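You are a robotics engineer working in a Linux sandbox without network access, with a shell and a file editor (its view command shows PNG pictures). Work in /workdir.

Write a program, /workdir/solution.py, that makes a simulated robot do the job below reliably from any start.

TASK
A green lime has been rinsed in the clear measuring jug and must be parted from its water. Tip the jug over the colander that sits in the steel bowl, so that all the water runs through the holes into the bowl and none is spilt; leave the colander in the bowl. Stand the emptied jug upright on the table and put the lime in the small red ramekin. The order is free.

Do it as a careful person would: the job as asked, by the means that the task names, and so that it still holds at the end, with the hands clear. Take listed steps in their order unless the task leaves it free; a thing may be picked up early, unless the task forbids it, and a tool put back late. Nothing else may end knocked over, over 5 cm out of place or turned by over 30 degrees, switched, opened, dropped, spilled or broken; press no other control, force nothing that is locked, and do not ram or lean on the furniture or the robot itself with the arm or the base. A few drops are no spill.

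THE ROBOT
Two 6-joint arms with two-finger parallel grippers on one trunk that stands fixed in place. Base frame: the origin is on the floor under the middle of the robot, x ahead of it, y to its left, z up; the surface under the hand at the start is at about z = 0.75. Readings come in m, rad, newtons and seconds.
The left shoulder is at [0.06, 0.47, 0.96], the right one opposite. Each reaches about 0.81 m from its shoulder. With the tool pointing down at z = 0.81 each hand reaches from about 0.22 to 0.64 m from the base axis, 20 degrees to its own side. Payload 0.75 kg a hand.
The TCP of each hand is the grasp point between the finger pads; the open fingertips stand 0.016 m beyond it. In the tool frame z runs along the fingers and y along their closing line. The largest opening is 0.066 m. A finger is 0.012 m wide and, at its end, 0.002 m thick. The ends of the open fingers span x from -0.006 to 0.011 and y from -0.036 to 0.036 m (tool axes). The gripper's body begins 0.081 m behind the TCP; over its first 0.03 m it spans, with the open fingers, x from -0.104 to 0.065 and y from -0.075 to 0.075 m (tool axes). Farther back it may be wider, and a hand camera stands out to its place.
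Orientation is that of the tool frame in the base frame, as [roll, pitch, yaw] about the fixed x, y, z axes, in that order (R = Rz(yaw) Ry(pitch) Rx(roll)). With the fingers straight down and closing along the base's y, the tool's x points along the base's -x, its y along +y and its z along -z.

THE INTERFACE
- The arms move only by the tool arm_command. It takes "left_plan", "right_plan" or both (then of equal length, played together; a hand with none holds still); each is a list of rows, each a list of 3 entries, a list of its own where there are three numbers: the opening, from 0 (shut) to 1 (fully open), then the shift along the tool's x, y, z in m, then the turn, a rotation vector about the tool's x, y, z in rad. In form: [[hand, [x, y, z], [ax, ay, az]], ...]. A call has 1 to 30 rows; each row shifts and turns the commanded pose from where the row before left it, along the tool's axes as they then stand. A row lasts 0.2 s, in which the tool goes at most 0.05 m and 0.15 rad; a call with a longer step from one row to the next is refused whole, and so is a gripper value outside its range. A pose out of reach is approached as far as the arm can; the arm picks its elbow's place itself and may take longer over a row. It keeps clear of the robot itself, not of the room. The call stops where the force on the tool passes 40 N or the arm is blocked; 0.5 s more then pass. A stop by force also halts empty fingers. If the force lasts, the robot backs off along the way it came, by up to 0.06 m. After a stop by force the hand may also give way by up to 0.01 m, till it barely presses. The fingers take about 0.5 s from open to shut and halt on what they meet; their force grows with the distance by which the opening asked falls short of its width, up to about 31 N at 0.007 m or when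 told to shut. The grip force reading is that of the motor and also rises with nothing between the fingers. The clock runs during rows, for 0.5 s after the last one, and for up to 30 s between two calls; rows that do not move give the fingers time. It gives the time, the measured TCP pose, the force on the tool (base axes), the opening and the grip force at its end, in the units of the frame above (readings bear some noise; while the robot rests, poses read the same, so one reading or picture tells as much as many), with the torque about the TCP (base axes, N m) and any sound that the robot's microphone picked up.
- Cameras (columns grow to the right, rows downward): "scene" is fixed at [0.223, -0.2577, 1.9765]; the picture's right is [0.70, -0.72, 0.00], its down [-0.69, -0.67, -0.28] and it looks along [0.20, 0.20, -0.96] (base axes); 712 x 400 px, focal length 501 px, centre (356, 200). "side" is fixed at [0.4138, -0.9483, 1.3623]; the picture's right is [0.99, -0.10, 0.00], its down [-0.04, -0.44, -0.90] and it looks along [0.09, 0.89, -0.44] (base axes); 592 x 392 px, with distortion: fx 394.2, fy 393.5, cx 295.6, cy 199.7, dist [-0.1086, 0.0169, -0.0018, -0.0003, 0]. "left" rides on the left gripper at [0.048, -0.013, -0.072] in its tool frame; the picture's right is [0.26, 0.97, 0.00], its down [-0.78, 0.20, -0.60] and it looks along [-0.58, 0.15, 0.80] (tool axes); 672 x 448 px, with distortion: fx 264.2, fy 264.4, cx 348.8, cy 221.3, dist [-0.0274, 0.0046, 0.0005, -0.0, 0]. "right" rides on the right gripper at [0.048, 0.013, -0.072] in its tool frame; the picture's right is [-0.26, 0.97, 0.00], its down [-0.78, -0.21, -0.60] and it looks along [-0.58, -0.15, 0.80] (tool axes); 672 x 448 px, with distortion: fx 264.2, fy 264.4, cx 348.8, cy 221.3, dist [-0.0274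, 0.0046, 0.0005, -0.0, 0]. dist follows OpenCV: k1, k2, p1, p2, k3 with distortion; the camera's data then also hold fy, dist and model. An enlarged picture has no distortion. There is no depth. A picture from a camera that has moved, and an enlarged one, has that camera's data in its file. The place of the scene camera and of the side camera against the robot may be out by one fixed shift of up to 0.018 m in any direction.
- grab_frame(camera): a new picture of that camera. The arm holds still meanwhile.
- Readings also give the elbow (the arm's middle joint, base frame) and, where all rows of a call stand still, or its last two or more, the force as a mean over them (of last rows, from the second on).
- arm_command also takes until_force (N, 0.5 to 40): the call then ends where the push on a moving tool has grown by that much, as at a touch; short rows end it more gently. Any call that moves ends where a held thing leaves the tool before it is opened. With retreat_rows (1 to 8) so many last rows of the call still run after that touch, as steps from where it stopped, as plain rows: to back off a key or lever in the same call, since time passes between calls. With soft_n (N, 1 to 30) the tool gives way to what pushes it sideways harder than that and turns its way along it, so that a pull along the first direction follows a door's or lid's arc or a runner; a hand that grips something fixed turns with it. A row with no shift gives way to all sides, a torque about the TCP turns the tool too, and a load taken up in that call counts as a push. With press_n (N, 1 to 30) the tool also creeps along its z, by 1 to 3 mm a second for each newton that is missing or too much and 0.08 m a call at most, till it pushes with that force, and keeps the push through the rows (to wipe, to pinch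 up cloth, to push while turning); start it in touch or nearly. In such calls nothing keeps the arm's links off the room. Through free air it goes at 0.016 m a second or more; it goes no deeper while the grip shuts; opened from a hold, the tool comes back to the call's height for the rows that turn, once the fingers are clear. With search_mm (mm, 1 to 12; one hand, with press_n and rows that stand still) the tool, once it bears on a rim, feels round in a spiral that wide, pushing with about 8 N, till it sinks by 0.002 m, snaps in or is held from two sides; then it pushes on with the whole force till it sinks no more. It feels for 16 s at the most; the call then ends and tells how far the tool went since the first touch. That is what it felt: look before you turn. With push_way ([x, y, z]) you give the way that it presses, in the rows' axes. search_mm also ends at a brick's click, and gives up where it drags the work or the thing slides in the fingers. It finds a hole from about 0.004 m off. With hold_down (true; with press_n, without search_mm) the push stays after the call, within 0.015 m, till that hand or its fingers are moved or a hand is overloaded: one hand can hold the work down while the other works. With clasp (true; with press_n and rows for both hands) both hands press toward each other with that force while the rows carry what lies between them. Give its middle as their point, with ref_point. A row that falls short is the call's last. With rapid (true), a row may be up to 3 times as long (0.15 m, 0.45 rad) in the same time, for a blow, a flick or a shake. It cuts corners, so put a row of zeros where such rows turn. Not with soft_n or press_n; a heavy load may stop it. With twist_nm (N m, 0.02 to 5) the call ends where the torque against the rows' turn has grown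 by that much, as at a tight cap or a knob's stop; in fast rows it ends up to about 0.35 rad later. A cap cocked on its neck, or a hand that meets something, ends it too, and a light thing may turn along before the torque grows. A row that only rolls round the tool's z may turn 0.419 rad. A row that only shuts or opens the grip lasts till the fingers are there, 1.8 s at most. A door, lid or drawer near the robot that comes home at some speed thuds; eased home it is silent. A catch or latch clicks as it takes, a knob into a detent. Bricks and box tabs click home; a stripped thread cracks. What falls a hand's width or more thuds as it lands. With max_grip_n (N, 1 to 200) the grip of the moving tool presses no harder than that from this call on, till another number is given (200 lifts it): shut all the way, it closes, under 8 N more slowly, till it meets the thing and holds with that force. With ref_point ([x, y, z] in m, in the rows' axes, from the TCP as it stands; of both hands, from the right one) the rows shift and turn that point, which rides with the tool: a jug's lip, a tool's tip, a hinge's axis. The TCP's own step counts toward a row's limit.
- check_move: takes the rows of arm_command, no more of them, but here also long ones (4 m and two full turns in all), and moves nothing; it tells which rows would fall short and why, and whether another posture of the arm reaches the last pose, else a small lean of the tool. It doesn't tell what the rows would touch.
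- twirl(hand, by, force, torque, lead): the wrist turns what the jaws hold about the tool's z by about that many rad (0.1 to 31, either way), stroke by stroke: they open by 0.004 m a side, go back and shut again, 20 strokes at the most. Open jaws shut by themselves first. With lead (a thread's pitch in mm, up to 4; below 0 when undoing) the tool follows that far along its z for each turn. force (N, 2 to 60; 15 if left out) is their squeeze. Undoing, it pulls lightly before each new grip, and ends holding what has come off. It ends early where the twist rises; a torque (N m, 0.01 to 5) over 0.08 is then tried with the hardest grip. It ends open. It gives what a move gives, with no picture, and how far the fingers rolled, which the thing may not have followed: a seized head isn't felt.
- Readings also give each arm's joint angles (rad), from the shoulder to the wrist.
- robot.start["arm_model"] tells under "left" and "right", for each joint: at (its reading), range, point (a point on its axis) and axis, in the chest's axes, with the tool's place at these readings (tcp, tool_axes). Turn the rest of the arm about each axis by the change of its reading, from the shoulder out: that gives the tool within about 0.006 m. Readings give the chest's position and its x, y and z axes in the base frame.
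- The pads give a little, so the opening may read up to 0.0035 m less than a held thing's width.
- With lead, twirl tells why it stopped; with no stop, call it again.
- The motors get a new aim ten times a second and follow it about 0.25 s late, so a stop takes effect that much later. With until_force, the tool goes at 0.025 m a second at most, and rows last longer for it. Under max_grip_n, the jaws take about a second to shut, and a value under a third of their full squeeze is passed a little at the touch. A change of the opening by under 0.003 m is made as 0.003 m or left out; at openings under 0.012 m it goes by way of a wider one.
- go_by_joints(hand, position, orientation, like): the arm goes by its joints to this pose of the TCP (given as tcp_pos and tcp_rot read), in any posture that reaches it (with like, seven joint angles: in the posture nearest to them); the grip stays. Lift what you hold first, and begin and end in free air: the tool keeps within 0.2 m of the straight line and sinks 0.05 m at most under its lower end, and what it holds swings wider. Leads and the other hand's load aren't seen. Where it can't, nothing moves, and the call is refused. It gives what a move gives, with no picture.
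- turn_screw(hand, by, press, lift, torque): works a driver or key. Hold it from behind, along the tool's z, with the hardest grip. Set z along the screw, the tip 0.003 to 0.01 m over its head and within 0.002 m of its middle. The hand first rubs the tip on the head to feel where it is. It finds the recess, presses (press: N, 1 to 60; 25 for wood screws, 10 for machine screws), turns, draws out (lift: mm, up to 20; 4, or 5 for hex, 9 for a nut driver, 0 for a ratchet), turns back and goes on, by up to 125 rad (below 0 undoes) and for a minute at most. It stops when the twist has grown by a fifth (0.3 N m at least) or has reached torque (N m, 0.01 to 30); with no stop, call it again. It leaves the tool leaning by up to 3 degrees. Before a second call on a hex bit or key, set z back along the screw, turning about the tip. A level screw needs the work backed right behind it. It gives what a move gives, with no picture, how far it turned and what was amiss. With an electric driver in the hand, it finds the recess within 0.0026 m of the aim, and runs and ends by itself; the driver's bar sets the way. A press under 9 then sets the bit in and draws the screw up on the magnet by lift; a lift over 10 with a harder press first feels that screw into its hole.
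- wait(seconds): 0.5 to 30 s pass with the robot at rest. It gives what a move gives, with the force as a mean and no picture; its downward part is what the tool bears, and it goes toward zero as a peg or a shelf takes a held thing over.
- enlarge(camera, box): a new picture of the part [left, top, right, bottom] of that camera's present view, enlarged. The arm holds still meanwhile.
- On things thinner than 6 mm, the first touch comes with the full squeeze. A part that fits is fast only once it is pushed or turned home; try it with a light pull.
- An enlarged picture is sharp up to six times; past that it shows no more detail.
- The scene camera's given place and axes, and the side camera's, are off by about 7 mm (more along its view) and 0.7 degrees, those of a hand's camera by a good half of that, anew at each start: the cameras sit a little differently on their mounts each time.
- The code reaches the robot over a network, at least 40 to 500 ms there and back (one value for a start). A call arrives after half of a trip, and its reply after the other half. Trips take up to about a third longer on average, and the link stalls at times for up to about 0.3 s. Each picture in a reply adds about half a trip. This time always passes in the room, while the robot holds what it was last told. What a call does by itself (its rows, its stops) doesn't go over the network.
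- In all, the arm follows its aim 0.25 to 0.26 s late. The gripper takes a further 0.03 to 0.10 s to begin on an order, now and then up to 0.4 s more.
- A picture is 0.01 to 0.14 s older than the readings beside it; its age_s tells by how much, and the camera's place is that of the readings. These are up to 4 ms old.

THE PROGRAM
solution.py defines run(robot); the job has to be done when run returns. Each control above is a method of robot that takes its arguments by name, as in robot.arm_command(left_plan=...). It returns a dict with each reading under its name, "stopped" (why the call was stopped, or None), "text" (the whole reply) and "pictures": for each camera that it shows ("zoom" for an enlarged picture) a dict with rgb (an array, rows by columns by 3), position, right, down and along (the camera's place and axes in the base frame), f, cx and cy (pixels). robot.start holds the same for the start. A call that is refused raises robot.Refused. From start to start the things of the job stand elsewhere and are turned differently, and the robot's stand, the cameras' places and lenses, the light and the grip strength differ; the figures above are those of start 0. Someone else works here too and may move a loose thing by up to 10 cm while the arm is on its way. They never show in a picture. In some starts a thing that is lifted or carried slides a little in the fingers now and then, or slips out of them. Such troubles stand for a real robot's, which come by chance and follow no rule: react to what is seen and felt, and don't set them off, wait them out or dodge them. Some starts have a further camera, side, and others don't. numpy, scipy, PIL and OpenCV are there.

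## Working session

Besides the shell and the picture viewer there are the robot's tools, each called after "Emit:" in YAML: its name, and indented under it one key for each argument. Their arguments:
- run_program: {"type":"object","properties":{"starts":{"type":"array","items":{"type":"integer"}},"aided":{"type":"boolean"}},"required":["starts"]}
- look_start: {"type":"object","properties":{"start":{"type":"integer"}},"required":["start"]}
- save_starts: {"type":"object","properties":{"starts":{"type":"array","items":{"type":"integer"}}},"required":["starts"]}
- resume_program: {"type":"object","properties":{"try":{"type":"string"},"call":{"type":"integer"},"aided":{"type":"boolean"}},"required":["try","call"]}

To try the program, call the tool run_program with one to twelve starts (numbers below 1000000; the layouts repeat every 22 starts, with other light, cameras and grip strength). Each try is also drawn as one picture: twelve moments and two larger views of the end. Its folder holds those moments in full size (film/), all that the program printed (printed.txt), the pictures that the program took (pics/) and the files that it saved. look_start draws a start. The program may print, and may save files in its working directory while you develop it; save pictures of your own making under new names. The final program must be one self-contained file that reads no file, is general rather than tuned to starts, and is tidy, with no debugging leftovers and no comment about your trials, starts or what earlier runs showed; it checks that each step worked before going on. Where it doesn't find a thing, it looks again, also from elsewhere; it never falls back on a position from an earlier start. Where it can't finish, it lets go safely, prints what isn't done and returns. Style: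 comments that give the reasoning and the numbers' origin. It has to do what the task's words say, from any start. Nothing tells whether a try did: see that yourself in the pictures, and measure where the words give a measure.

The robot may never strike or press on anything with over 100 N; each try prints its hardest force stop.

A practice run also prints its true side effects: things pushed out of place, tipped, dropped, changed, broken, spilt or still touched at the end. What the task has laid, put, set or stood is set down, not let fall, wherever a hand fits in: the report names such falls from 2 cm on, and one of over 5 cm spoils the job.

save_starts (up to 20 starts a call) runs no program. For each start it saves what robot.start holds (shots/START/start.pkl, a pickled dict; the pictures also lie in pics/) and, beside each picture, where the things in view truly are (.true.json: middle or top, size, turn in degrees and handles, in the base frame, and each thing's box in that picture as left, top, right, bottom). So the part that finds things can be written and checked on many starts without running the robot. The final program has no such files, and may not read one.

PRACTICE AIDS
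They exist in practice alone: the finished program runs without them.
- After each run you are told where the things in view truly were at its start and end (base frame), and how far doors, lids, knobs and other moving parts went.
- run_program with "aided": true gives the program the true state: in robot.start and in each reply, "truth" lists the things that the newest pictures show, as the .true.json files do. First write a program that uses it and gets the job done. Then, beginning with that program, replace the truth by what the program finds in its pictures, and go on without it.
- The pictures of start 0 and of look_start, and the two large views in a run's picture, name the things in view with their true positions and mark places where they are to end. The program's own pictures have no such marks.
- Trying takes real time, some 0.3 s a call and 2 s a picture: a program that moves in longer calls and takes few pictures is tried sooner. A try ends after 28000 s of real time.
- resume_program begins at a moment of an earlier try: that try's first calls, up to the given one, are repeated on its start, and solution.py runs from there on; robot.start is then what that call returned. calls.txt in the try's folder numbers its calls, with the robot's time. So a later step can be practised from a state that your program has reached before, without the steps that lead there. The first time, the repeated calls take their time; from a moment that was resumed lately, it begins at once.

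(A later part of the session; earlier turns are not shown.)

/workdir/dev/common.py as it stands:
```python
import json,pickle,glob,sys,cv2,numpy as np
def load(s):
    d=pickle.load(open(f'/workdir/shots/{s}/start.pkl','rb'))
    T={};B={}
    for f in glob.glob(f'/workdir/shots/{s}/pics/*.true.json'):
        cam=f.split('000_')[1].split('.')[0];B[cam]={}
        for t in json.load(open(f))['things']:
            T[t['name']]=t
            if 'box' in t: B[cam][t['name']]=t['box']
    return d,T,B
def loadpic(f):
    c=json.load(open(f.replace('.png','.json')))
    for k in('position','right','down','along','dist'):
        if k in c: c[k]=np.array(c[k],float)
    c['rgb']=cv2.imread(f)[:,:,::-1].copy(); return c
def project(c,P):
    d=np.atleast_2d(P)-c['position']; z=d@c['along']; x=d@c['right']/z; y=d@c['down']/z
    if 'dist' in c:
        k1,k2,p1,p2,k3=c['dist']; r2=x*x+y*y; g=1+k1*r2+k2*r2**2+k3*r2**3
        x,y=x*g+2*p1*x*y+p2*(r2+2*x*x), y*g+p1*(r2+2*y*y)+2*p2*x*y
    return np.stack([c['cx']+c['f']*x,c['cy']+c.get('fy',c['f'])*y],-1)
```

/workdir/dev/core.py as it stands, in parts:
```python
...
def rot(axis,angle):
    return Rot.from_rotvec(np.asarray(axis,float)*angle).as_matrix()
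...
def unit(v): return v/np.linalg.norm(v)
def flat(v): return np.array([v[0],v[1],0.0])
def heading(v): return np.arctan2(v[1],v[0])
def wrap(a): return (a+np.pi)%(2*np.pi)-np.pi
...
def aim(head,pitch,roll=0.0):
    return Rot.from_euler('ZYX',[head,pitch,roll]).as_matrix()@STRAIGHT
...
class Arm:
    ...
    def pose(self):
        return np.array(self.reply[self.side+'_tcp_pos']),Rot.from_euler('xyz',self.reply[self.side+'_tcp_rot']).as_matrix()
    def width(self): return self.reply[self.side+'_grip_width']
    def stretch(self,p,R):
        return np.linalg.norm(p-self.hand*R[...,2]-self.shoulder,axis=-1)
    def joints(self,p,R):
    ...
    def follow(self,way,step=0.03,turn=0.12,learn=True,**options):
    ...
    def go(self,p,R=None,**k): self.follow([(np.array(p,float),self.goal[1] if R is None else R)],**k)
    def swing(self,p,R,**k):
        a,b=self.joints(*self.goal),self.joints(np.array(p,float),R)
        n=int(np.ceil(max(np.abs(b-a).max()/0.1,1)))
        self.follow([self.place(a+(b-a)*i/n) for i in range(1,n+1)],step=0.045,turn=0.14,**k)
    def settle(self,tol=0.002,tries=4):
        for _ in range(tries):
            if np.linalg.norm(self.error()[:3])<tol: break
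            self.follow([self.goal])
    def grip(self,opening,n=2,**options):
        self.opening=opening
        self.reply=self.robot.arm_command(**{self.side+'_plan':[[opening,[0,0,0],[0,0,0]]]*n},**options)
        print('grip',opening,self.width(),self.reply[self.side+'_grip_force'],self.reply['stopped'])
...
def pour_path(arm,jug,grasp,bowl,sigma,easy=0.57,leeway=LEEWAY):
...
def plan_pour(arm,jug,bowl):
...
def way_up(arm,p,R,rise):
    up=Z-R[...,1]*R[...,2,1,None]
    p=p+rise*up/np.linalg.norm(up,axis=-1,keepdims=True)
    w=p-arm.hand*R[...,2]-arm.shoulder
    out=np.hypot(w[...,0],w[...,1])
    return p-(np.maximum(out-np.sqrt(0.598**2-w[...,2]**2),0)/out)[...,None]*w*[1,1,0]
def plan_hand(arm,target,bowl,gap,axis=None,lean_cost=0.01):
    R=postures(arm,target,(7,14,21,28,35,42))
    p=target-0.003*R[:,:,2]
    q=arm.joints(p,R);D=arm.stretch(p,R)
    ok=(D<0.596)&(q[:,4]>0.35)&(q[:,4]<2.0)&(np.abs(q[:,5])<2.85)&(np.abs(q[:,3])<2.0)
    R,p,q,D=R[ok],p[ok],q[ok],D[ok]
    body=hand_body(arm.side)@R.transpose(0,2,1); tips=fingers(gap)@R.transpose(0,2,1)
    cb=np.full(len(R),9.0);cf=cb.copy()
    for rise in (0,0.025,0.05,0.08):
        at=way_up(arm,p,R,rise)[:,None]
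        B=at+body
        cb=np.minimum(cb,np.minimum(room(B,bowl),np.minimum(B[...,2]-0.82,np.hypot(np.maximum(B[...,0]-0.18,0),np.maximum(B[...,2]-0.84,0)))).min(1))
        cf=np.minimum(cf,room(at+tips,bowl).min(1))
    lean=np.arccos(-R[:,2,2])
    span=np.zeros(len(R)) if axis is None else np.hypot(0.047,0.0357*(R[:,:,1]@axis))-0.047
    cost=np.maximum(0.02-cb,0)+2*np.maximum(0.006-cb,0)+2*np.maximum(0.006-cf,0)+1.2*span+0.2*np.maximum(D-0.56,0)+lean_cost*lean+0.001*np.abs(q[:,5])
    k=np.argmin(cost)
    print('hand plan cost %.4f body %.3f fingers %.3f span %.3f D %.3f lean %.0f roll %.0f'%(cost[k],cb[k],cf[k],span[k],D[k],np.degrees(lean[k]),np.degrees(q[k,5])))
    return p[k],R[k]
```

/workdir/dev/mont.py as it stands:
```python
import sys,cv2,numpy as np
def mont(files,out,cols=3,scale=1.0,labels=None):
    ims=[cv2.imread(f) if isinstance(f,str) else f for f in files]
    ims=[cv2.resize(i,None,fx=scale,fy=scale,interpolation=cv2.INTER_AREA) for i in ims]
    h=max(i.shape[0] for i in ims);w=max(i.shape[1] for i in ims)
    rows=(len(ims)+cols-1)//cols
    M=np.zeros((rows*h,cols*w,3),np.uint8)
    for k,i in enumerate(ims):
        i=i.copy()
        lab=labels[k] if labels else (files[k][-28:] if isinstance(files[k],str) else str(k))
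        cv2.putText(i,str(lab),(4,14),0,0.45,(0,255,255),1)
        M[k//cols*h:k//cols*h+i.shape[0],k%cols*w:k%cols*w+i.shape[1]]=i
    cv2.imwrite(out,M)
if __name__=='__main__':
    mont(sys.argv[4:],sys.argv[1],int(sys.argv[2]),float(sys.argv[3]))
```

View /workdir/dev/m1.png

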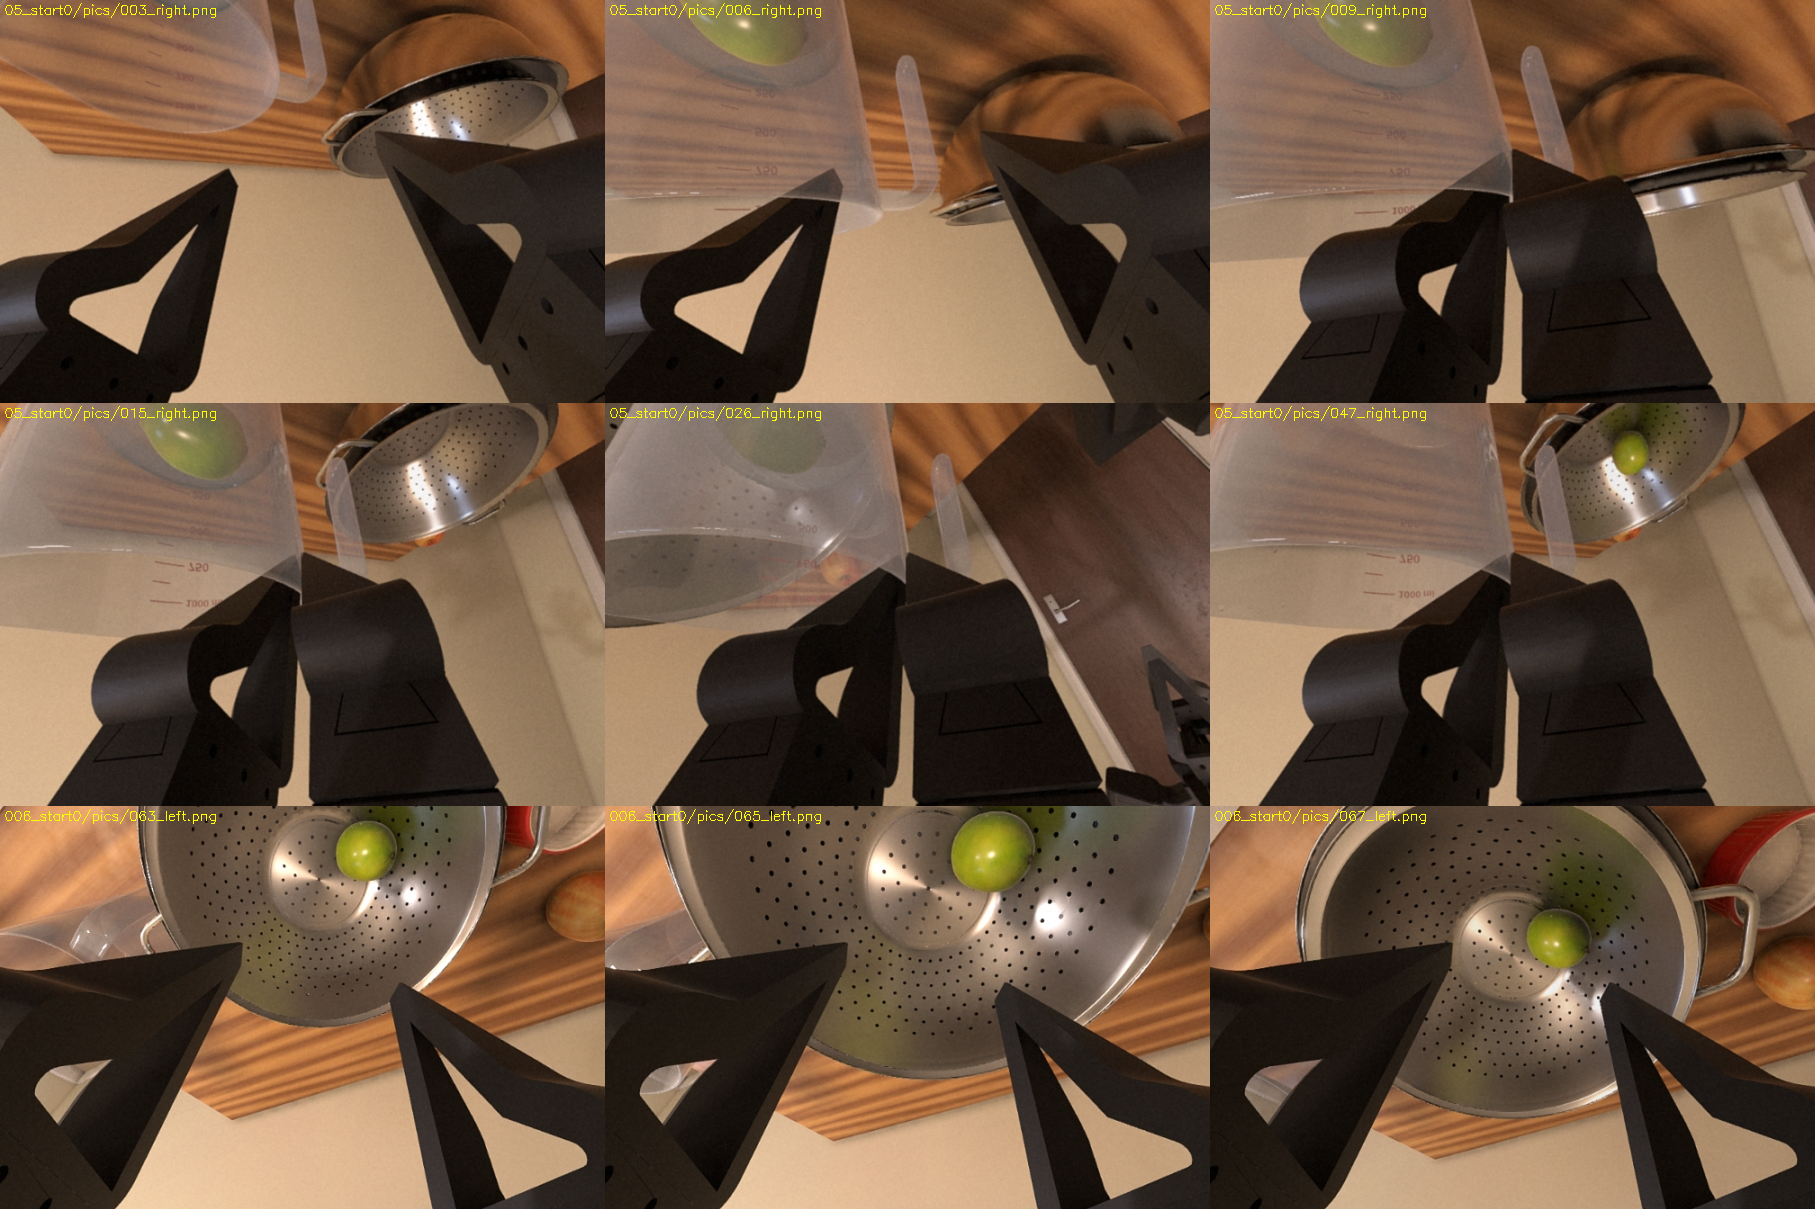

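```bash
cd /workdir/dev; cat t4.py t5.py t6.py; python3 -c "
from common import *
exec(open('core.py').read())
d,T,B=load(0)
for j in d['arm_model']['right']['joints'] if 'joints' in d['arm_model']['right'] else d['arm_model']['right'].items(): print(j)
a=Arm(None,'right',d); print(a.joints(*a.pose()), d['right_joint angles'])
print(d.keys())
"
```

```text
from core import *
from common import load
import itertools
np.set_printoptions(precision=2,suppress=True,linewidth=200)
for s in (0,3,6,7,11,16,10):
    d,T,B=load(s);A=Arm(None,'right',d)
    J=np.array(T['measuring jug']['centre'])+[0,-0.015,0];J[2]=JUG_TOP;jug=(J,rot(Z,-np.pi/2))
    C=np.array(T['steel mixing bowl']['centre'])
    res=[]
    for phi,beta,sig in itertools.product((38,48,58,68),(40,45,50,55,65,75,85),(70,90,110,130)):
        g=pinch(*np.radians([phi,beta]))
        p,R,lz,off=pour_path(A,jug,g,C,np.radians(sig),np.radians(25))
        G=(J+jug[1]@g[0],jug[1]@g[1])
        p=np.vstack([G[0],p]);R=np.vstack([G[1][None],R]);q=A.joints(p,R)
        D=A.stretch(p,R).max()
        cost=max(D-EASY,0)+0.5*(lz[-4]-0.912)+0.1*max(0,0.45-q[:,4].min())+0.1*max(0,np.abs(q[:,3]).max()-2.7)+0.0005*max(0,60-beta)+0.0001*abs(sig-90)
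        res.append((round(cost,3),round(D,3),phi,beta,sig,'q5',round(q[:,4].min(),2),round(q[:,4].max(),2),'q4',np.round(q[[0,-1],3],2),'q6',np.round([q[:,5].min(),q[:,5].max()],2),'lipz',lz[[4,6,-4]],q,off))
    res.sort(key=lambda r:r[0]);print('start',s)
    for r in res[:3]: print('  ',*r[:-2])
    print('   sh',res[0][-2][:,1]);print('   el',res[0][-2][:,2])
from common import *
from core import *
from mont import mont
ims=[]
for s,cam in((1,'side'),(21,'side'),(20,'scene'),(13,'scene')):
    d,T,B=load(s);c=d['pictures'][cam];im=c['rgb'][:,:,::-1].copy()
    for x,z,col in((0.18,0.83,(0,255,0)),(0.18,0.79,(255,0,0)),(0.2,0.83,(0,0,255))):
        for u in project(c,np.array([[x,y,z] for y in np.linspace(-0.6,0.6,25)])): cv2.circle(im,tuple(int(round(a)) for a in u),1,col,-1)
    ims.append(cv2.convertScaleAbs(im,alpha=1.5))
for f,R in(('012',aim(0,np.pi/2)),('015',aim(np.pi/2,np.pi/2))):
    c=loadpic(f'../runs/004_start0/pics/{f}_zoom.png');im=cv2.convertScaleAbs(c['rgb'][:,:,::-1].copy(),alpha=1.6)
    P=np.vstack([hand_body('right'),[[0.0025,0.034,0.016],[0.0025,-0.034,0.016]]])
    for u in project(c,np.array([0.398,-0.2,1.052])+P@R.T): cv2.circle(im,tuple(int(round(a)) for a in u),1,(0,255,0),-1)
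    ims.append(im)
mont(ims,'m1.png',2,1)
from core import *
from common import load
import time
for s in (0,11,20):
    d,T,B=load(s);A=Arm(None,'left',d)
    C=np.array(T['steel mixing bowl']['centre']);u=unit(flat(C-A.shoulder));print('start',s)
    for r,a in((0,0),(0.048,0),(0.048,90),(0.048,135),(0.048,180)):
        o=rot(Z,np.radians(a))@u
        for ax in (0,90):
            print(r,a,ax,end=' ');t=time.time()
            plan_hand(A,flat(C)+r*o+0.81*Z,C,0.066,rot(Z,np.radians(ax))@o)
print(time.time()-t)
for s in (0,1,4,7,11):
    d,T,B=load(s);A=Arm(None,'left',d);C=np.array(T['steel mixing bowl']['centre'])
    plan_hand(A,flat(T['ramekin']['centre'])+0.783*Z,C,0.055,None,0.04)
('at', [1.04702, 0.25499, 0.0, 1.02643, 0.00052, 1.87221, 1.04423])
('range', [[-3.05433, 3.05433], [-1.81514, 1.22173], [0.0, 0.0], [0.03491, 3.10669], [-3.05433, 3.05433], [-1.8326, 2.19911], [-3.05433, 3.05433]])
('point', [[0.06, -0.47, -0.0481], [0.06, -0.47, 0.0], [0.06, -0.47, 0.0], [0.1267, -0.3546, 0.2753], [0.2225, -0.1886, 0.3323], [0.2705, -0.1056, 0.3609], [0.2698, -0.1067, 0.2561]])
('axis', [[0.0, 0.0, 1.0], [-0.866, 0.5001, 0.0], [0.0, 0.0, 0.0], [-0.866, 0.5001, 0.0], [0.4793, 0.83, 0.2853], [-0.866, 0.5, 0.0005], [-0.0065, -0.0103, -0.9999]])
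('slides', [False, False, False, False, False, False, False])
('tcp', [0.2692, -0.1076, 0.1611])
('tool_axes', [[-1.0, -0.0022, 0.0057], [-0.0022, 0.9999, -0.0103], [-0.0057, -0.0103, -0.9999]])
[ 1.04761158e+00 -1.12049727e+00  8.31945101e-01 -1.02601283e-03
  1.87102066e+00  1.04569474e+00] [1.047, 0.255, 0.0, 1.026, 0.0, 1.873, 1.044]
dict_keys(['stopped', 'text', 't', 'left_tcp_pos', 'left_tcp_rot', 'left_ft_force', 'left_wrist_torque', 'left_grip_width', 'left_grip_force', 'left_joint angles', 'left_elbow', 'right_tcp_pos', 'right_tcp_rot', 'right_ft_force', 'right_wrist_torque', 'right_grip_width', 'right_grip_force', 'right_joint angles', 'right_elbow', 'chest position', 'chest axes', 'pictures', 'arm_model'])
```

```bash
cd /workdir/dev; sed -i 's/lean=np.arccos(-R\[:,2,2\])/lean=np.arccos(np.clip(-R[:,2,2],-1,1))/; s/ok=(D<0.596)\&/ok=(D<0.596)\&(q[:,1]<-0.18)\&/' core.py
cat > a1.py <<'E'
import pickle
CAM={'left':(np.array([0.048,-0.013,-0.072]),np.array([[0.26,0.97,0],[-0.78,0.2,-0.6],[-0.58,0.15,0.8]])),
     'right':(np.array([0.048,0.013,-0.072]),np.array([[-0.26,0.97,0],[-0.78,-0.21,-0.6],[-0.58,-0.15,0.8]]))}
class Dev:
    def __init__(s,robot): s.robot=robot; s.k=0; s.T={t['name']:t for t in robot.start['truth']}; s.scene=robot.start['pictures'].get('scene')
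    def keep(s,tag,r,key,arm=None):
        c=dict(r['pictures'][key]); s.T.update({t['name']:t for t in r.get('truth',[])})
        d=dict(c); d['png']=cv2.imencode('.png',d.pop('rgb')[:,:,::-1])[1]; d['truth']=dict(s.T); d['seen']=[t['name'] for t in r.get('truth',[])]
        if arm: d['tcp']=arm.pose(); d['width']=arm.width()
        pickle.dump(d,open(f'd_{s.k:02d}_{tag}.pkl','wb')); s.k+=1
        print('PIC',tag,{n[:7]:(t['centre'],t['yaw'],t['tilt']) for n,t in s.T.items() if n in d['seen'] and n in('lime','measuring jug','colander','ramekin')})
        return c
    def hand(s,tag,arm): return s.keep(tag,s.robot.grab_frame(camera=arm.side),arm.side,arm)
    def whole(s,tag):
        s.scene=s.keep(tag,s.robot.grab_frame(camera='scene'),'scene')
    def zoom(s,tag,P,size):
        c=s.scene; d=P-c['position']; z=d@c['along']; u=c['cx']+c['f']*(d@c['right'])/z; v=c['cy']+c['f']*(d@c['down'])/z; w=size*c['f']/z/2
        H,W=c['rgb'].shape[:2]
        return s.keep(tag,s.robot.enlarge(camera='scene',box=[int(max(0,u-w*W/H)),int(max(0,v-w)),int(min(W,u+w*W/H)),int(min(H,v+w))]),'zoom')
    def at(s,n): return np.array(s.T[n]['centre'])
    def jug(s):
        t=s.T['measuring jug']; a=np.radians(t['yaw']); J=flat(t['centre'])-0.015*rot(Z,a)@X+JUG_TOP*Z
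        return J,rot(Z,a+np.pi)
def look_pose(arm,target,R,dist,up=0.36,side=-0.1):
    o,A=CAM[arm.side]
    ray=unit(A[2]-up*A[1]+(side if arm.side=='right' else -side)*A[0])
    return target-R@(o+dist*ray),R
def park(arm):
    s=1 if arm.side=='left' else -1
    arm.swing(np.array([0.29,s*0.52,1.12]),aim(s*0.2,np.pi/2),learn=False)
def run(robot):
    np.set_printoptions(precision=4,suppress=True,linewidth=200)
    L,Rr=Arm(robot,'left'),Arm(robot,'right'); D=Dev(robot)
    L.opening=Rr.opening=1.0
    park(L);park(Rr)
    D.whole('scene'); jug=D.jug(); bowl=D.at('steel mixing bowl')
    D.zoom('zjug',jug[0]-0.06*Z,0.3); D.zoom('zbowl',bowl+0.06*Z,0.38); D.zoom('zram',D.at('ramekin'),0.25)
    A=Rr
    for attempt in range(3):
        g,sig=plan_pour(A,jug,bowl)
        G=(jug[0]+jug[1]@g[0],jug[1]@g[1])
        A.swing(*look_pose(A,jug[0],aim(heading(G[1][:,2]),np.radians(78)),0.2)); D.hand('jug1',A)
        old=jug; jug=D.jug()
        if np.linalg.norm(old[0]-jug[0])>0.01: print('MOVED'); continue
        A.go(G[0]+0.065*Z,G[1]); A.settle(); D.hand('jug2',A)
        old=jug; jug=D.jug()
        if np.linalg.norm(old[0]-jug[0])>0.01: print('MOVED'); continue
        break
    A.go(*G,step=0.02); A.settle(0.003); D.hand('jug3',A)
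    A.grip(0.0,4); z_pick=A.pose()
    A.go(G[0]+0.03*Z,step=0.015); D.hand('jug4',A)
    p,R,lz,off=pour_path(A,jug,g,bowl,sig)
    A.go(G[0]+(p[0][2]-G[0][2])*Z); D.zoom('zbowl2',bowl+0.06*Z,0.5); bowl=D.at('steel mixing bowl')
    p,R,lz,off=pour_path(A,jug,g,bowl,sig); way=list(zip(p,R))
    A.follow(way[:4],step=0.025,turn=0.08); D.hand('pour45',A); D.zoom('zpour45',bowl+0.06*Z,0.5)
    A.follow(way[4:9],step=0.02,turn=0.045); D.hand('pour83',A)
    A.follow(way[9:],step=0.02,turn=0.04); robot.wait(seconds=2); D.hand('pour120',A); D.zoom('zpour120',bowl+0.06*Z,0.5)
    p,R,lz,off=pour_path(A,jug,g,bowl,sig,0.53,np.array([9,9,9,9,9,.2,.15,.1,.08,.06,.05,.045,.045,.045])); way=list(zip(p+0.01*Z,R))[::-1]
    A.follow(way[1:],step=0.03,turn=0.1); D.hand('back',A)
    A.go(G[0]+0.02*Z,G[1],step=0.025); A.settle(0.003)
    for dz in (0.01,0.003,-0.003): A.go(G[0]+dz*Z,learn=False); D.hand('down',A)
    A.grip(0.4,2); A.grip(1.0,2); A.go(G[0]+0.08*Z); D.hand('released',A)
    A.go(G[0]+0.14*Z); park(A)
    D.whole('scene2'); D.zoom('zlime',bowl+0.03*Z,0.34); D.zoom('zjug2',jug[0]-0.06*Z,0.3)
    A=L
    lime=D.at('lime'); bowl=D.at('steel mixing bowl')
    h=heading(bowl-A.shoulder)
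    for pitch in (90,80,70,60):
        P=look_pose(A,flat(bowl)+0.84*Z,aim(h,np.radians(pitch)),0.27,0.3)
        if A.stretch(*P)<0.56: break
    A.swing(*P); D.hand('col1',A)
    lime=D.at('lime'); t=D.T['lime']; ax=rot(Z,np.radians(t['yaw']))@X
    print('LIME r',np.linalg.norm(flat(lime-bowl)),'axis vs radial',np.degrees(wrap(heading(ax)-heading(lime-bowl))))
    p,R=plan_hand(A,lime,bowl,0.066,ax)
    A.swing(way_up(A,p,R,0.09),R); A.settle(); D.hand('lime1',A)
    A.go(way_up(A,p,R,0.045),R); A.settle(); D.hand('lime2',A)
    A.go(p,R,step=0.015); A.settle(); D.hand('lime3',A)
    A.grip(0.0,2,max_grip_n=15); D.hand('lime4',A)
    A.follow([(way_up(A,p,R,r),R) for r in(0.025,0.05,0.08,0.13)],step=0.02); D.hand('lime5',A)
    ram=D.at('ramekin'); tgt=flat(ram)+0.787*Z
    p,R=plan_hand(A,tgt,bowl,0.056,None,0.04)
    P=look_pose(A,tgt,R,0.24,0.55,0)
    A.swing(*P); D.hand('ram1',A)
    ram=D.at('ramekin'); tgt=flat(ram)+0.787*Z
    p,R=plan_hand(A,tgt,bowl,0.056,None,0.04)
    A.go(way_up(A,p,R,0.12),R); A.settle(); D.hand('ram2',A)
    A.go(way_up(A,p,R,0.05),R); A.settle(); D.hand('ram3',A)
    A.go(p,R,step=0.015); D.hand('ram4',A)
    A.grip(min(1,(A.width()+0.011)/0.066),3); D.hand('ram5',A)
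    A.follow([(way_up(A,p,R,r),R) for r in(0.025,0.05,0.08,0.13)],step=0.02); D.hand('ram6',A)
    A.go(A.goal[0]+0.08*Z-0.03*unit(flat(A.goal[0]-A.shoulder)));park(A); D.zoom('zend',ram,0.25)
E
cat core.py a1.py > ../solution.py
```

```text
(no output)
```

Emit:
run_program:
  starts: [0]
  aided: true

```text
start 0: the program ran to its end; ended at 113 s after 82 calls; force stops 0; side effects: none; picture: runs/007_start0/film.png
truly, at the start (base frame, m): measuring jug middle [0.38, -0.178, 0.822], turned 90.0 degrees; steel mixing bowl middle [0.42, 0.087, 0.812], turned 90.0 degrees; side table top top [0.52, 0.03, 0.75], turned 90.0 degrees; lime middle [0.38, -0.193, 0.777], turned 90.0 degrees; ramekin middle [0.467, 0.321, 0.773], turned -117.0 degrees; colander middle [0.42, 0.087, 0.824], turned 90.0 degrees
truly, at the end (base frame, m): measuring jug middle [0.38, -0.162, 0.822], turned 100.0 degrees; steel mixing bowl middle [0.42, 0.087, 0.812], turned 90.0 degrees; side table top top [0.52, 0.03, 0.75], turned 90.0 degrees; lime middle [0.462, 0.31, 0.782], turned -99.0 degrees; ramekin middle [0.464, 0.318, 0.773], turned -116.0 degrees
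-0.02  1.3  -1.78]
PIC ram1 {'measuri': ([0.38, -0.162, 0.822], 100.0, 0), 'lime': ([0.459, 0.325, 0.955], -100.0, 35), 'ramekin': ([0.467, 0.321, 0.773], -117.0, 0), 'colande': ([0.42, 0.087, 0.824], 90.0, 1)}
hand plan cost 0.0018 body 0.022 fingers 0.024 span 0.000 D 0.434 lean 0 roll -105
t=97.0 l p=[0.4659 0.3224 0.9112] e=[ 1.1 -1.4 -1.2] [ 0.4 -0.1 -0.2] drift=[2. 0. 5.] D=0.459 s=[1. 1.] |F|=7 Fz=5.8 w=0.0435 q=[-0.01  1.18 -1.83]
t=98.1 l p=[0.4682 0.3208 0.9104] e=[-1.2  0.2 -0.4] [ 0.1  0.1 -0.2] drift=[1. 0. 5.] D=0.459 s=[ 1. -1.] |F|=17 Fz=-3.1 w=0.0435 q=[-0.    1.18 -1.83]
PIC ram2 {'measuri': ([0.38, -0.162, 0.822], 100.0, 0), 'lime': ([0.467, 0.309, 0.908], -100.0, 35), 'ramekin': ([0.467, 0.321, 0.773], -117.0, 0), 'colande': ([0.42, 0.087, 0.824], 90.0, 1)}
t=99.9 l p=[0.4667 0.3203 0.8399] e=[0.3 0.7 0.1] [-0.3  0.1  0.3] drift=[2. 1. 5.] D=0.441 s=[1. 1.] |F|=8 Fz=5.6 w=0.0435 q=[ 0.01  0.99 -1.84]
PIC ram3 {'measuri': ([0.38, -0.162, 0.822], 100.0, 0), 'lime': ([0.465, 0.308, 0.837], -100.0, 35), 'ramekin': ([0.467, 0.321, 0.773], -117.0, 0), 'colande': ([0.42, 0.087, 0.824], 90.0, 1)}
t=101.8 l p=[0.4661 0.3221 0.79  ] e=[ 0.9 -1.1  0. ] [-0.2  0.2  0.1] drift=[ 2. -0.  5.] D=0.434 s=[1. 1.] |F|=7 Fz=4.8 w=0.0435 q=[ 0.01  0.85 -1.83]
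PIC ram4 {'measuri': ([0.38, -0.162, 0.822], 100.0, 0), 'lime': ([0.465, 0.309, 0.788], -100.0, 35), 'ramekin': ([0.466, 0.319, 0.773], -116.0, 0), 'colande': ([0.42, 0.087, 0.824], 90.0, 1)}
grip 0.8257575757575756 0.0527 0.0 None
PIC ram5 {'measuri': ([0.38, -0.162, 0.822], 100.0, 0), 'lime': ([0.463, 0.31, 0.782], -98.0, 39), 'ramekin': ([0.466, 0.318, 0.773], -116.0, 0), 'colande': ([0.42, 0.087, 0.824], 90.0, 1)}
t=106.5 l p=[0.4682 0.3203 0.9195] e=[-1.2  0.7  0.5] [ 0.4 -0.1  0. ] drift=[1. 0. 5.] D=0.462 s=[-1. -1.] |F|=10 Fz=-9.4 w=0.0545 q=[-0.01  1.21 -1.83]
PIC ram6 {'measuri': ([0.38, -0.162, 0.822], 100.0, 0), 'lime': ([0.462, 0.31, 0.782], -99.0, 38), 'ramekin': ([0.464, 0.318, 0.773], -116.0, 0), 'colande': ([0.42, 0.087, 0.824], 90.0, 1)}
t=108.2 l p=[0.4406 0.3303 1.0006] e=[-1.8  1.  -0.6] [0.5 0.2 0.1] drift=[-0.  1.  5.] D=0.469 s=[-1. -1.] |F|=9 Fz=-9.1 w=0.0545 q=[-0.01  1.41 -1.83]
t=112.9 l p=[0.29   0.5213 1.1244] e=[ 0.  -1.3 -4.4] [ 0.1  1.1 -0.3] drift=[-0.  1.  5.] D=0.430 s=[-1.  1.] |F|=14 Fz=8.1 w=0.0545 q=[-0.01  1.77  0.02]
PIC zend {'measuri': ([0.38, -0.162, 0.822], 100.0, 0), 'lime': ([0.462, 0.31, 0.782], -99.0, 38), 'ramekin': ([0.464, 0.318, 0.773], -116.0, 0)}
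```

```bash
cd /workdir; cut -c1-230 runs/007_start0/printed.txt; ls runs/007_start0
```

```text
t=3.1 l p=[0.2885 0.52   1.1195] e=[1.5 0.  0.5] [0.9 0.  0.3] drift=[0. 0. 0.] D=0.430 s=[-1.  1.] |F|=14 Fz=9.4 w=0.066 q=[-0.02  1.77  0.03]
t=6.5 r p=[ 0.2896 -0.5195  1.117 ] e=[ 0.4 -0.5  3. ] [-1.1 -0.4  0. ] drift=[0. 0. 0.] D=0.430 s=[-1.  1.] |F|=17 Fz=10.6 w=0.066 q=[ 0.02  1.77 -0.02]
PIC scene {'measuri': ([0.38, -0.178, 0.822], 90.0, 0), 'lime': ([0.38, -0.193, 0.777], 90.0, 0), 'ramekin': ([0.467, 0.321, 0.773], -117.0, 0)}
PIC zjug {'measuri': ([0.38, -0.178, 0.822], 90.0, 0), 'lime': ([0.38, -0.193, 0.777], 90.0, 0), 'ramekin': ([0.467, 0.321, 0.773], -117.0, 0)}
PIC zbowl {'measuri': ([0.38, -0.178, 0.822], 90.0, 0), 'lime': ([0.38, -0.193, 0.777], 90.0, 0), 'ramekin': ([0.467, 0.321, 0.773], -117.0, 0)}
PIC zram {'measuri': ([0.38, -0.178, 0.822], 90.0, 0), 'lime': ([0.38, -0.193, 0.777], 90.0, 0), 'ramekin': ([0.467, 0.321, 0.773], -117.0, 0)}
pour plan 0.012225264631092445 (40, 65, 125, np.float64(0.5700000000000001))
t=10.6 r p=[ 0.3455 -0.1966  1.01  ] e=[0.8 0.4 0.4] [ 0.1 -0.6 -0. ] drift=[1. 0. 0.] D=0.432 s=[ 1. -1.] |F|=16 Fz=-4.4 w=0.066 q=[-0.01  1.19  0.07]
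PIC jug1 {'measuri': ([0.38, -0.178, 0.822], 90.0, 0), 'lime': ([0.38, -0.193, 0.777], 90.0, 0), 'ramekin': ([0.467, 0.321, 0.773], -117.0, 0), 'colande': ([0.42, 0.087, 0.824], 90.0, 0)}
t=12.5 r p=[ 0.3426 -0.1494  0.9396] e=[0.8 0.1 0.4] [ 0.3 -0.3  0.1] drift=[1. 0. 1.] D=0.380 s=[1. 1.] |F|=8 Fz=7.7 w=0.066 q=[-0.13  0.69  0.27]
PIC jug2 {'measuri': ([0.38, -0.178, 0.822], 90.0, 0), 'lime': ([0.38, -0.193, 0.777], 90.0, 0), 'ramekin': ([0.467, 0.321, 0.773], -117.0, 0), 'colande': ([0.42, 0.087, 0.824], 90.0, 0)}
t=14.4 r p=[ 0.3419 -0.1493  0.8754] e=[ 1.5 -0.  -0.4] [0.  0.1 0. ] drift=[2. 0. 0.] D=0.358 s=[1. 1.] |F|=9 Fz=7.7 w=0.066 q=[-0.18  0.47  0.33]
PIC jug3 {'measuri': ([0.38, -0.178, 0.822], 90.0, 0), 'lime': ([0.38, -0.193, 0.777], 90.0, 0), 'ramekin': ([0.467, 0.321, 0.773], -117.0, 0), 'colande': ([0.42, 0.087, 0.824], 90.0, 0)}
grip 0.0 0.0035 31.2 None
t=18.1 r p=[ 0.3429 -0.1502  0.897 ] e=[0.5 0.9 8. ] [ 0.1 -0.6  0.5] drift=[3. 1. 7.] D=0.367 s=[-1. -1.] |F|=17 Fz=-17.2 w=0.0035 q=[-0.14  0.55  0.3 ]
PIC jug4 {'measuri': ([0.379, -0.17, 0.847], 96.0, 2), 'lime': ([0.383, -0.184, 0.804], 106.0, 10), 'ramekin': ([0.467, 0.321, 0.773], -117.0, 0), 'colande': ([0.42, 0.087, 0.824], 90.0, 0)}
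t=20.2 r p=[ 0.346  -0.1473  1.0352] e=[-2.6 -2.   1.8] [-0.2 -0.2 -0. ] drift=[ 1. -1.  8.] D=0.431 s=[-1. -1.] |F|=15 Fz=-15.4 w=0.0035 q=[-0.08  0.99  0.21]
PIC zbowl2 {'measuri': ([0.384, -0.167, 0.985], 95.0, 3), 'lime': ([0.37, -0.174, 0.942], 83.0, 30), 'ramekin': ([0.467, 0.321, 0.773], -117.0, 0), 'colande': ([0.42, 0.087, 0.824], 90.0, 0)}
t=24.5 r p=[0.3469 0.1435 1.0681] e=[-1.1  0.8  7.1] [ 1.6  0.3 -0.2] drift=[-0.  0. 14.] D=0.570 s=[ 1. -1.] |F|=34 Fz=-10.8 w=0.0035 q=[0.46 0.78 0.38]
PIC pour45 {'measuri': ([0.364, 0.164, 1.003], 87.0, 41), 'lime': ([0.359, 0.165, 0.947], 18.0, 32), 'ramekin': ([0.467, 0.321, 0.773], -117.0, 0), 'colande': ([0.42, 0.087, 0.824], 90.0, 0)}
PIC zpour45 {'measuri': ([0.364, 0.164, 1.003], 87.0, 41), 'lime': ([0.354, 0.163, 0.95], 10.0, 22), 'ramekin': ([0.467, 0.321, 0.773], -117.0, 0), 'colande': ([0.42, 0.087, 0.824], 90.0, 0)}
t=29.2 r p=[0.4086 0.1536 1.03  ] e=[ 1.6 -0.9  2.3] [-0.   0.3 -0.1] drift=[ 1. -1. 16.] D=0.550 s=[1. 1.] |F|=8 Fz=3.8 w=0.0032 q=[ 1.95  0.71 -0.78]
PIC pour83 {'measuri': ([0.408, 0.209, 0.973], 51.0, 78), 'lime': ([0.388, 0.239, 0.926], 28.0, 51), 'ramekin': ([0.467, 0.321, 0.773], -117.0, 0), 'colande': ([0.42, 0.087, 0.824], 90.0, 0)}
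t=34.3 r p=[0.4401 0.0832 1.0566] e=[-0.7 -2.2 -1.6] [ 0.1 -0.1 -0.2] drift=[ 1. -2. 14.] D=0.527 s=[1. 1.] |F|=10 Fz=1.8 w=0.0028 q=[ 2.6   1.27 -1.  ]
PIC pour120 {'measuri': ([0.424, 0.161, 1.035], -29.0, 116), 'lime': ([0.424, 0.074, 0.807], 82.0, 30), 'ramekin': ([0.467, 0.321, 0.773], -117.0, 0), 'colande': ([0.42, 0.087, 0.824], 90.0, 1)}
PIC zpour120 {'measuri': ([0.424, 0.161, 1.035], -29.0, 116), 'lime': ([0.424, 0.074, 0.807], 82.0, 30), 'ramekin': ([0.467, 0.321, 0.773], -117.0, 0), 'colande': ([0.42, 0.087, 0.824], 90.0, 1)}
t=45.3 r p=[ 0.3427 -0.15    1.0567] e=[ 0.7  0.7 -9.7] [-1.4 -0.1  0.2] drift=[ 1. -2.  7.] D=0.437 s=[-1.  1.] |F|=19 Fz=2.5 w=0.0028 q=[-0.07  1.04  0.21]
PIC back {'measuri': ([0.379, -0.17, 1.005], 97.0, 3), 'lime': ([0.424, 0.074, 0.807], 82.0, 30), 'ramekin': ([0.467, 0.321, 0.773], -117.0, 0), 'colande': ([0.42, 0.087, 0.824], 90.0, 1)}
t=47.8 r p=[ 0.3424 -0.1545  0.8986] e=[ 1.   5.2 -3.6] [-0.3  0.  -0.3] drift=[2. 2. 4.] D=0.364 s=[1. 1.] |F|=6 Fz=5.9 w=0.0025 q=[-0.14  0.53  0.27]
t=48.9 r p=[ 0.3456 -0.1496  0.8963] e=[-2.2  0.3 -1.3] [-0.3  0.   0.4] drift=[0. 2. 3.] D=0.364 s=[ 1. -1.] |F|=17 Fz=-3.2 w=0.0025 q=[-0.15  0.53  0.3 ]
t=50.0 r p=[ 0.3417 -0.1489  0.8842] e=[ 1.7 -0.4  0.8] [ 0.5 -0.   0.1] drift=[0. 2. 3.] D=0.361 s=[1. 1.] |F|=6 Fz=5.9 w=0.0025 q=[-0.18  0.51  0.33]
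PIC down {'measuri': ([0.377, -0.166, 0.831], 99.0, 5), 'lime': ([0.424, 0.074, 0.807], 82.0, 30), 'ramekin': ([0.467, 0.321, 0.773], -117.0, 0), 'colande': ([0.42, 0.087, 0.824], 90.0, 1)}
t=51.3 r p=[ 0.3411 -0.148   0.8798] e=[ 2.3 -1.3 -1.8] [0.3 0.1 0.1] drift=[0. 2. 3.] D=0.359 s=[1. 1.] |F|=11 Fz=10.4 w=0.0023 q=[-0.19  0.49  0.34]
PIC down {'measuri': ([0.376, -0.165, 0.827], 99.0, 5), 'lime': ([0.424, 0.074, 0.807], 82.0, 30), 'ramekin': ([0.467, 0.321, 0.773], -117.0, 0), 'colande': ([0.42, 0.087, 0.824], 90.0, 1)}
t=52.7 r p=[ 0.342  -0.1455  0.8779] e=[ 1.4 -3.8 -5.9] [-0.4  0.8 -0.4] drift=[0. 2. 3.] D=0.357 s=[1. 1.] |F|=15 Fz=14.0 w=0.0025 q=[-0.19  0.46  0.34]
PIC down {'measuri': ([0.377, -0.163, 0.826], 99.0, 4), 'lime': ([0.424, 0.074, 0.807], 82.0, 30), 'ramekin': ([0.467, 0.321, 0.773], -117.0, 0), 'colande': ([0.42, 0.087, 0.824], 90.0, 1)}
grip 0.4 0.0265 0.1 None
grip 1.0 0.0655 0.1 None
t=57.6 r p=[ 0.3427 -0.1477  0.9538] e=[ 0.7 -1.6  1.2] [-0.2  0.7 -0.5] drift=[1. 1. 4.] D=0.387 s=[-1. -1.] |F|=11 Fz=-11.3 w=0.0655 q=[-0.13  0.71  0.26]
PIC released {'measuri': ([0.38, -0.162, 0.822], 100.0, 0), 'lime': ([0.424, 0.074, 0.807], 82.0, 30), 'ramekin': ([0.467, 0.321, 0.773], -117.0, 0), 'colande': ([0.42, 0.087, 0.824], 90.0, 1)}
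t=59.4 r p=[ 0.3445 -0.1492  1.0163] e=[-1.1 -0.1 -1.3] [ 0.   0.  -0.1] drift=[-0.  1.  3.] D=0.418 s=[-1. -1.] |F|=11 Fz=-11.0 w=0.0655 q=[-0.1   0.93  0.22]
t=62.7 r p=[ 0.2912 -0.5215  1.1197] e=[-1.2  1.5  0.3] [-0.9  0.1  0.3] drift=[-0.  1.  3.] D=0.430 s=[-1. -1.] |F|=11 Fz=-10.7 w=0.0655 q=[ 0.02  1.77 -0.02]
PIC scene2 {'measuri': ([0.38, -0.162, 0.822], 100.0, 0), 'lime': ([0.424, 0.074, 0.807], 82.0, 30), 'ramekin': ([0.467, 0.321, 0.773], -117.0, 0)}
PIC zlime {'measuri': ([0.38, -0.162, 0.822], 100.0, 0), 'lime': ([0.424, 0.074, 0.807], 82.0, 30), 'ramekin': ([0.467, 0.321, 0.773], -117.0, 0)}
PIC zjug2 {'measuri': ([0.38, -0.162, 0.822], 100.0, 0), 'lime': ([0.424, 0.074, 0.807], 82.0, 30), 'ramekin': ([0.467, 0.321, 0.773], -117.0, 0)}
t=67.6 l p=[0.3732 0.0885 1.0169] e=[-2.4 -0.5  3.6] [-0.4 -0.5  0. ] drift=[-2. -0.  3.] D=0.557 s=[ 1. -1.] |F|=28 Fz=-9.8 w=0.066 q=[-0.    1.65 -0.07]
PIC col1 {'measuri': ([0.38, -0.162, 0.822], 100.0, 0), 'lime': ([0.424, 0.074, 0.807], 82.0, 30), 'ramekin': ([0.467, 0.321, 0.773], -117.0, 0), 'colande': ([0.42, 0.087, 0.824], 90.0, 1)}
LIME r 0.013601470508735442 axis vs radial 154.89727103094762
hand plan cost 0.0022 body 0.022 fingers 0.007 span 0.000 D 0.523 lean 7 roll 50
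t=70.9 l p=[0.4197 0.0734 0.8975] e=[4.3 1.  2.5] [-0.5 -0.2 -0.3] drift=[1. 0. 5.] D=0.539 s=[1. 1.] |F|=9 Fz=6.5 w=0.066 q=[-0.09  1.27  0.83]
t=72.0 l p=[0.424  0.0748 0.8968] e=[ 0.  -0.4  3.2] [-0.  -0.3  0.2] drift=[2. 0. 7.] D=0.539 s=[ 1. -1.] |F|=20 Fz=-2.5 w=0.066 q=[-0.1   1.26  0.85]
t=73.0 l p=[0.4244 0.0745 0.8972] e=[-0.4 -0.1  2.8] [ 0.2 -0.2  0.2] drift=[ 1. -0. 10.] D=0.539 s=[-1. -1.] |F|=9 Fz=-8.4 w=0.066 q=[-0.1   1.26  0.85]
t=74.1 l p=[0.4257 0.0751 0.901 ] e=[-1.7 -0.7 -1. ] [ 0.   0.3 -0.2] drift=[-0. -1.  9.] D=0.539 s=[-1. -1.] |F|=8 Fz=-7.7 w=0.066 q=[-0.09  1.27  0.84]
t=75.2 l p=[0.4251 0.0741 0.9027] e=[-1.1  0.3 -2.7] [ 0.   0.3 -0.1] drift=[-1. -0.  7.] D=0.539 s=[-1. -1.] |F|=11 Fz=-8.7 w=0.066 q=[-0.09  1.27  0.84]
PIC lime1 {'measuri': ([0.38, -0.162, 0.822], 100.0, 0), 'lime': ([0.424, 0.074, 0.807], 82.0, 30), 'ramekin': ([0.467, 0.321, 0.773], -117.0, 0), 'colande': ([0.42, 0.087, 0.824], 90.0, 1)}
t=77.0 l p=[0.4221 0.0745 0.8564] e=[ 1.9 -0.1 -1.4] [-0.2 -0.1 -0. ] drift=[ 1. -1.  6.] D=0.529 s=[1. 1.] |F|=8 Fz=5.1 w=0.066 q=[-0.1   1.16  0.85]
t=78.1 l p=[0.4228 0.0725 0.856 ] e=[ 1.2  1.9 -1. ] [ 0.2 -0.2  0.1] drift=[1. 1. 5.] D=0.529 s=[ 1. -1.] |F|=21 Fz=-0.3 w=0.066 q=[-0.1   1.16  0.86]
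t=79.1 l p=[0.4237 0.0752 0.8531] e=[ 0.3 -0.8  1.9] [-0.2  0.1  0.2] drift=[2. 0. 6.] D=0.529 s=[1. 1.] |F|=10 Fz=5.5 w=0.066 q=[-0.09  1.15  0.86]
t=80.2 l p=[0.425  0.0744 0.8545] e=[-1.  -0.   0.5] [ 0.2 -0.  -0.1] drift=[1. 0. 7.] D=0.529 s=[ 1. -1.] |F|=22 Fz=-2.4 w=0.066 q=[-0.1   1.15  0.86]
PIC lime2 {'measuri': ([0.38, -0.162, 0.822], 100.0, 0), 'lime': ([0.424, 0.074, 0.807], 82.0, 30), 'ramekin': ([0.467, 0.321, 0.773], -117.0, 0), 'colande': ([0.42, 0.087, 0.824], 90.0, 1)}
t=82.2 l p=[0.4238 0.0764 0.8116] e=[ 0.2 -2.  -1.6] [-0.2 -0.2 -0.3] drift=[ 1. -1.  5.] D=0.523 s=[1. 1.] |F|=8 Fz=5.7 w=0.066 q=[-0.1   1.05  0.86]
t=83.2 l p=[0.4259 0.0738 0.8099] e=[-1.9  0.6  0.1] [ 0.1  0.1 -0.1] drift=[-0. -1.  5.] D=0.523 s=[ 1. -1.] |F|=18 Fz=2.1 w=0.066 q=[-0.1   1.05  0.87]
PIC lime3 {'measuri': ([0.38, -0.162, 0.822], 100.0, 0), 'lime': ([0.424, 0.074, 0.807], 82.0, 30), 'ramekin': ([0.467, 0.321, 0.773], -117.0, 0), 'colande': ([0.42, 0.087, 0.824], 90.0, 1)}
grip 0.0 0.0435 13.2 None
PIC lime4 {'measuri': ([0.38, -0.162, 0.822], 100.0, 0), 'lime': ([0.427, 0.074, 0.807], 82.0, 30), 'ramekin': ([0.467, 0.321, 0.773], -117.0, 0), 'colande': ([0.42, 0.087, 0.824], 90.0, 1)}
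t=88.5 l p=[0.4253 0.0727 0.9349] e=[-1.3  1.7  5.1] [-0.2 -0.2  0.1] drift=[-1.  0.  9.] D=0.550 s=[-1. -1.] |F|=10 Fz=-9.5 w=0.0435 q=[-0.09  1.38  0.83]
PIC lime5 {'measuri': ([0.38, -0.162, 0.822], 100.0, 0), 'lime': ([0.425, 0.075, 0.932], 83.0, 31), 'ramekin': ([0.467, 0.321, 0.773], -117.0, 0), 'colande': ([0.42, 0.087, 0.824], 90.0, 1)}
hand plan cost 0.0018 body 0.022 fingers 0.024 span 0.000 D 0.434 lean 0 roll -105
t=95.3 l p=[0.4603 0.3366 0.9569] e=[ 3.6  1.  -4.2] [ 0.9 -0.1  0.4] drift=[1. 1. 6.] D=0.467 s=[-1.  1.] |F|=20 Fz=1.4 w=0.0435 q=[-0.02  1.3  -1.78]
PIC ram1 {'measuri': ([0.38, -0.162, 0.822], 100.0, 0), 'lime': ([0.459, 0.325, 0.955], -100.0, 35), 'ramekin': ([0.467, 0.321, 0.773], -117.0, 0), 'colande': ([0.42, 0.087, 0.824], 90.0, 1)}
hand plan cost 0.0018 body 0.022 fingers 0.024 span 0.000 D 0.434 lean 0 roll -105
t=97.0 l p=[0.4659 0.3224 0.9112] e=[ 1.1 -1.4 -1.2] [ 0.4 -0.1 -0.2] drift=[2. 0. 5.] D=0.459 s=[1. 1.] |F|=7 Fz=5.8 w=0.0435 q=[-0.01  1.18 -1.83]
t=98.1 l p=[0.4682 0.3208 0.9104] e=[-1.2  0.2 -0.4] [ 0.1  0.1 -0.2] drift=[1. 0. 5.] D=0.459 s=[ 1. -1.] |F|=17 Fz=-3.1 w=0.0435 q=[-0.    1.18 -1.83]
PIC ram2 {'measuri': ([0.38, -0.162, 0.822], 100.0, 0), 'lime': ([0.467, 0.309, 0.908], -100.0, 35), 'ramekin': ([0.467, 0.321, 0.773], -117.0, 0), 'colande': ([0.42, 0.087, 0.824], 90.0, 1)}
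t=99.9 l p=[0.4667 0.3203 0.8399] e=[0.3 0.7 0.1] [-0.3  0.1  0.3] drift=[2. 1. 5.] D=0.441 s=[1. 1.] |F|=8 Fz=5.6 w=0.0435 q=[ 0.01  0.99 -1.84]
PIC ram3 {'measuri': ([0.38, -0.162, 0.822], 100.0, 0), 'lime': ([0.465, 0.308, 0.837], -100.0, 35), 'ramekin': ([0.467, 0.321, 0.773], -117.0, 0), 'colande': ([0.42, 0.087, 0.824], 90.0, 1)}
t=101.8 l p=[0.4661 0.3221 0.79  ] e=[ 0.9 -1.1  0. ] [-0.2  0.2  0.1] drift=[ 2. -0.  5.] D=0.434 s=[1. 1.] |F|=7 Fz=4.8 w=0.0435 q=[ 0.01  0.85 -1.83]
PIC ram4 {'measuri': ([0.38, -0.162, 0.822], 100.0, 0), 'lime': ([0.465, 0.309, 0.788], -100.0, 35), 'ramekin': ([0.466, 0.319, 0.773], -116.0, 0), 'colande': ([0.42, 0.087, 0.824], 90.0, 1)}
grip 0.8257575757575756 0.0527 0.0 None
PIC ram5 {'measuri': ([0.38, -0.162, 0.822], 100.0, 0), 'lime': ([0.463, 0.31, 0.782], -98.0, 39), 'ramekin': ([0.466, 0.318, 0.773], -116.0, 0), 'colande': ([0.42, 0.087, 0.824], 90.0, 1)}
t=106.5 l p=[0.4682 0.3203 0.9195] e=[-1.2  0.7  0.5] [ 0.4 -0.1  0. ] drift=[1. 0. 5.] D=0.462 s=[-1. -1.] |F|=10 Fz=-9.4 w=0.0545 q=[-0.01  1.21 -1.83]
PIC ram6 {'measuri': ([0.38, -0.162, 0.822], 100.0, 0), 'lime': ([0.462, 0.31, 0.782], -99.0, 38), 'ramekin': ([0.464, 0.318, 0.773], -116.0, 0), 'colande': ([0.42, 0.087, 0.824], 90.0, 1)}
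t=108.2 l p=[0.4406 0.3303 1.0006] e=[-1.8  1.  -0.6] [0.5 0.2 0.1] drift=[-0.  1.  5.] D=0.469 s=[-1. -1.] |F|=9 Fz=-9.1 w=0.0545 q=[-0.01  1.41 -1.83]
t=112.9 l p=[0.29   0.5213 1.1244] e=[ 0.  -1.3 -4.4] [ 0.1  1.1 -0.3] drift=[-0.  1.  5.] D=0.430 s=[-1.  1.] |F|=14 Fz=8.1 w=0.0545 q=[-0.01  1.77  0.02]
PIC zend {'measuri': ([0.38, -0.162, 0.822], 100.0, 0), 'lime': ([0.462, 0.31, 0.782], -99.0, 38), 'ramekin': ([0.464, 0.318, 0.773], -116.0, 0)}
calls.txt
d_00_scene.pkl
d_01_zjug.pkl
d_02_zbowl.pkl
d_03_zram.pkl
d_04_jug1.pkl
d_05_jug2.pkl
d_06_jug3.pkl
d_07_jug4.pkl
d_08_zbowl2.pkl
d_09_pour45.pkl
d_10_zpour45.pkl
d_11_pour83.pkl
d_12_pour120.pkl
d_13_zpour120.pkl
d_14_back.pkl
d_15_down.pkl
d_16_down.pkl
d_17_down.pkl
d_18_released.pkl
d_19_scene2.pkl
d_20_zlime.pkl
d_21_zjug2.pkl
d_22_col1.pkl
d_23_lime1.pkl
d_24_lime2.pkl
d_25_lime3.pkl
d_26_lime4.pkl
d_27_lime5.pkl
d_28_ram1.pkl
d_29_ram2.pkl
d_30_ram3.pkl
d_31_ram4.pkl
d_32_ram5.pkl
d_33_ram6.pkl
d_34_zend.pkl
film
film.png
pics
printed.txt
solution.py
```

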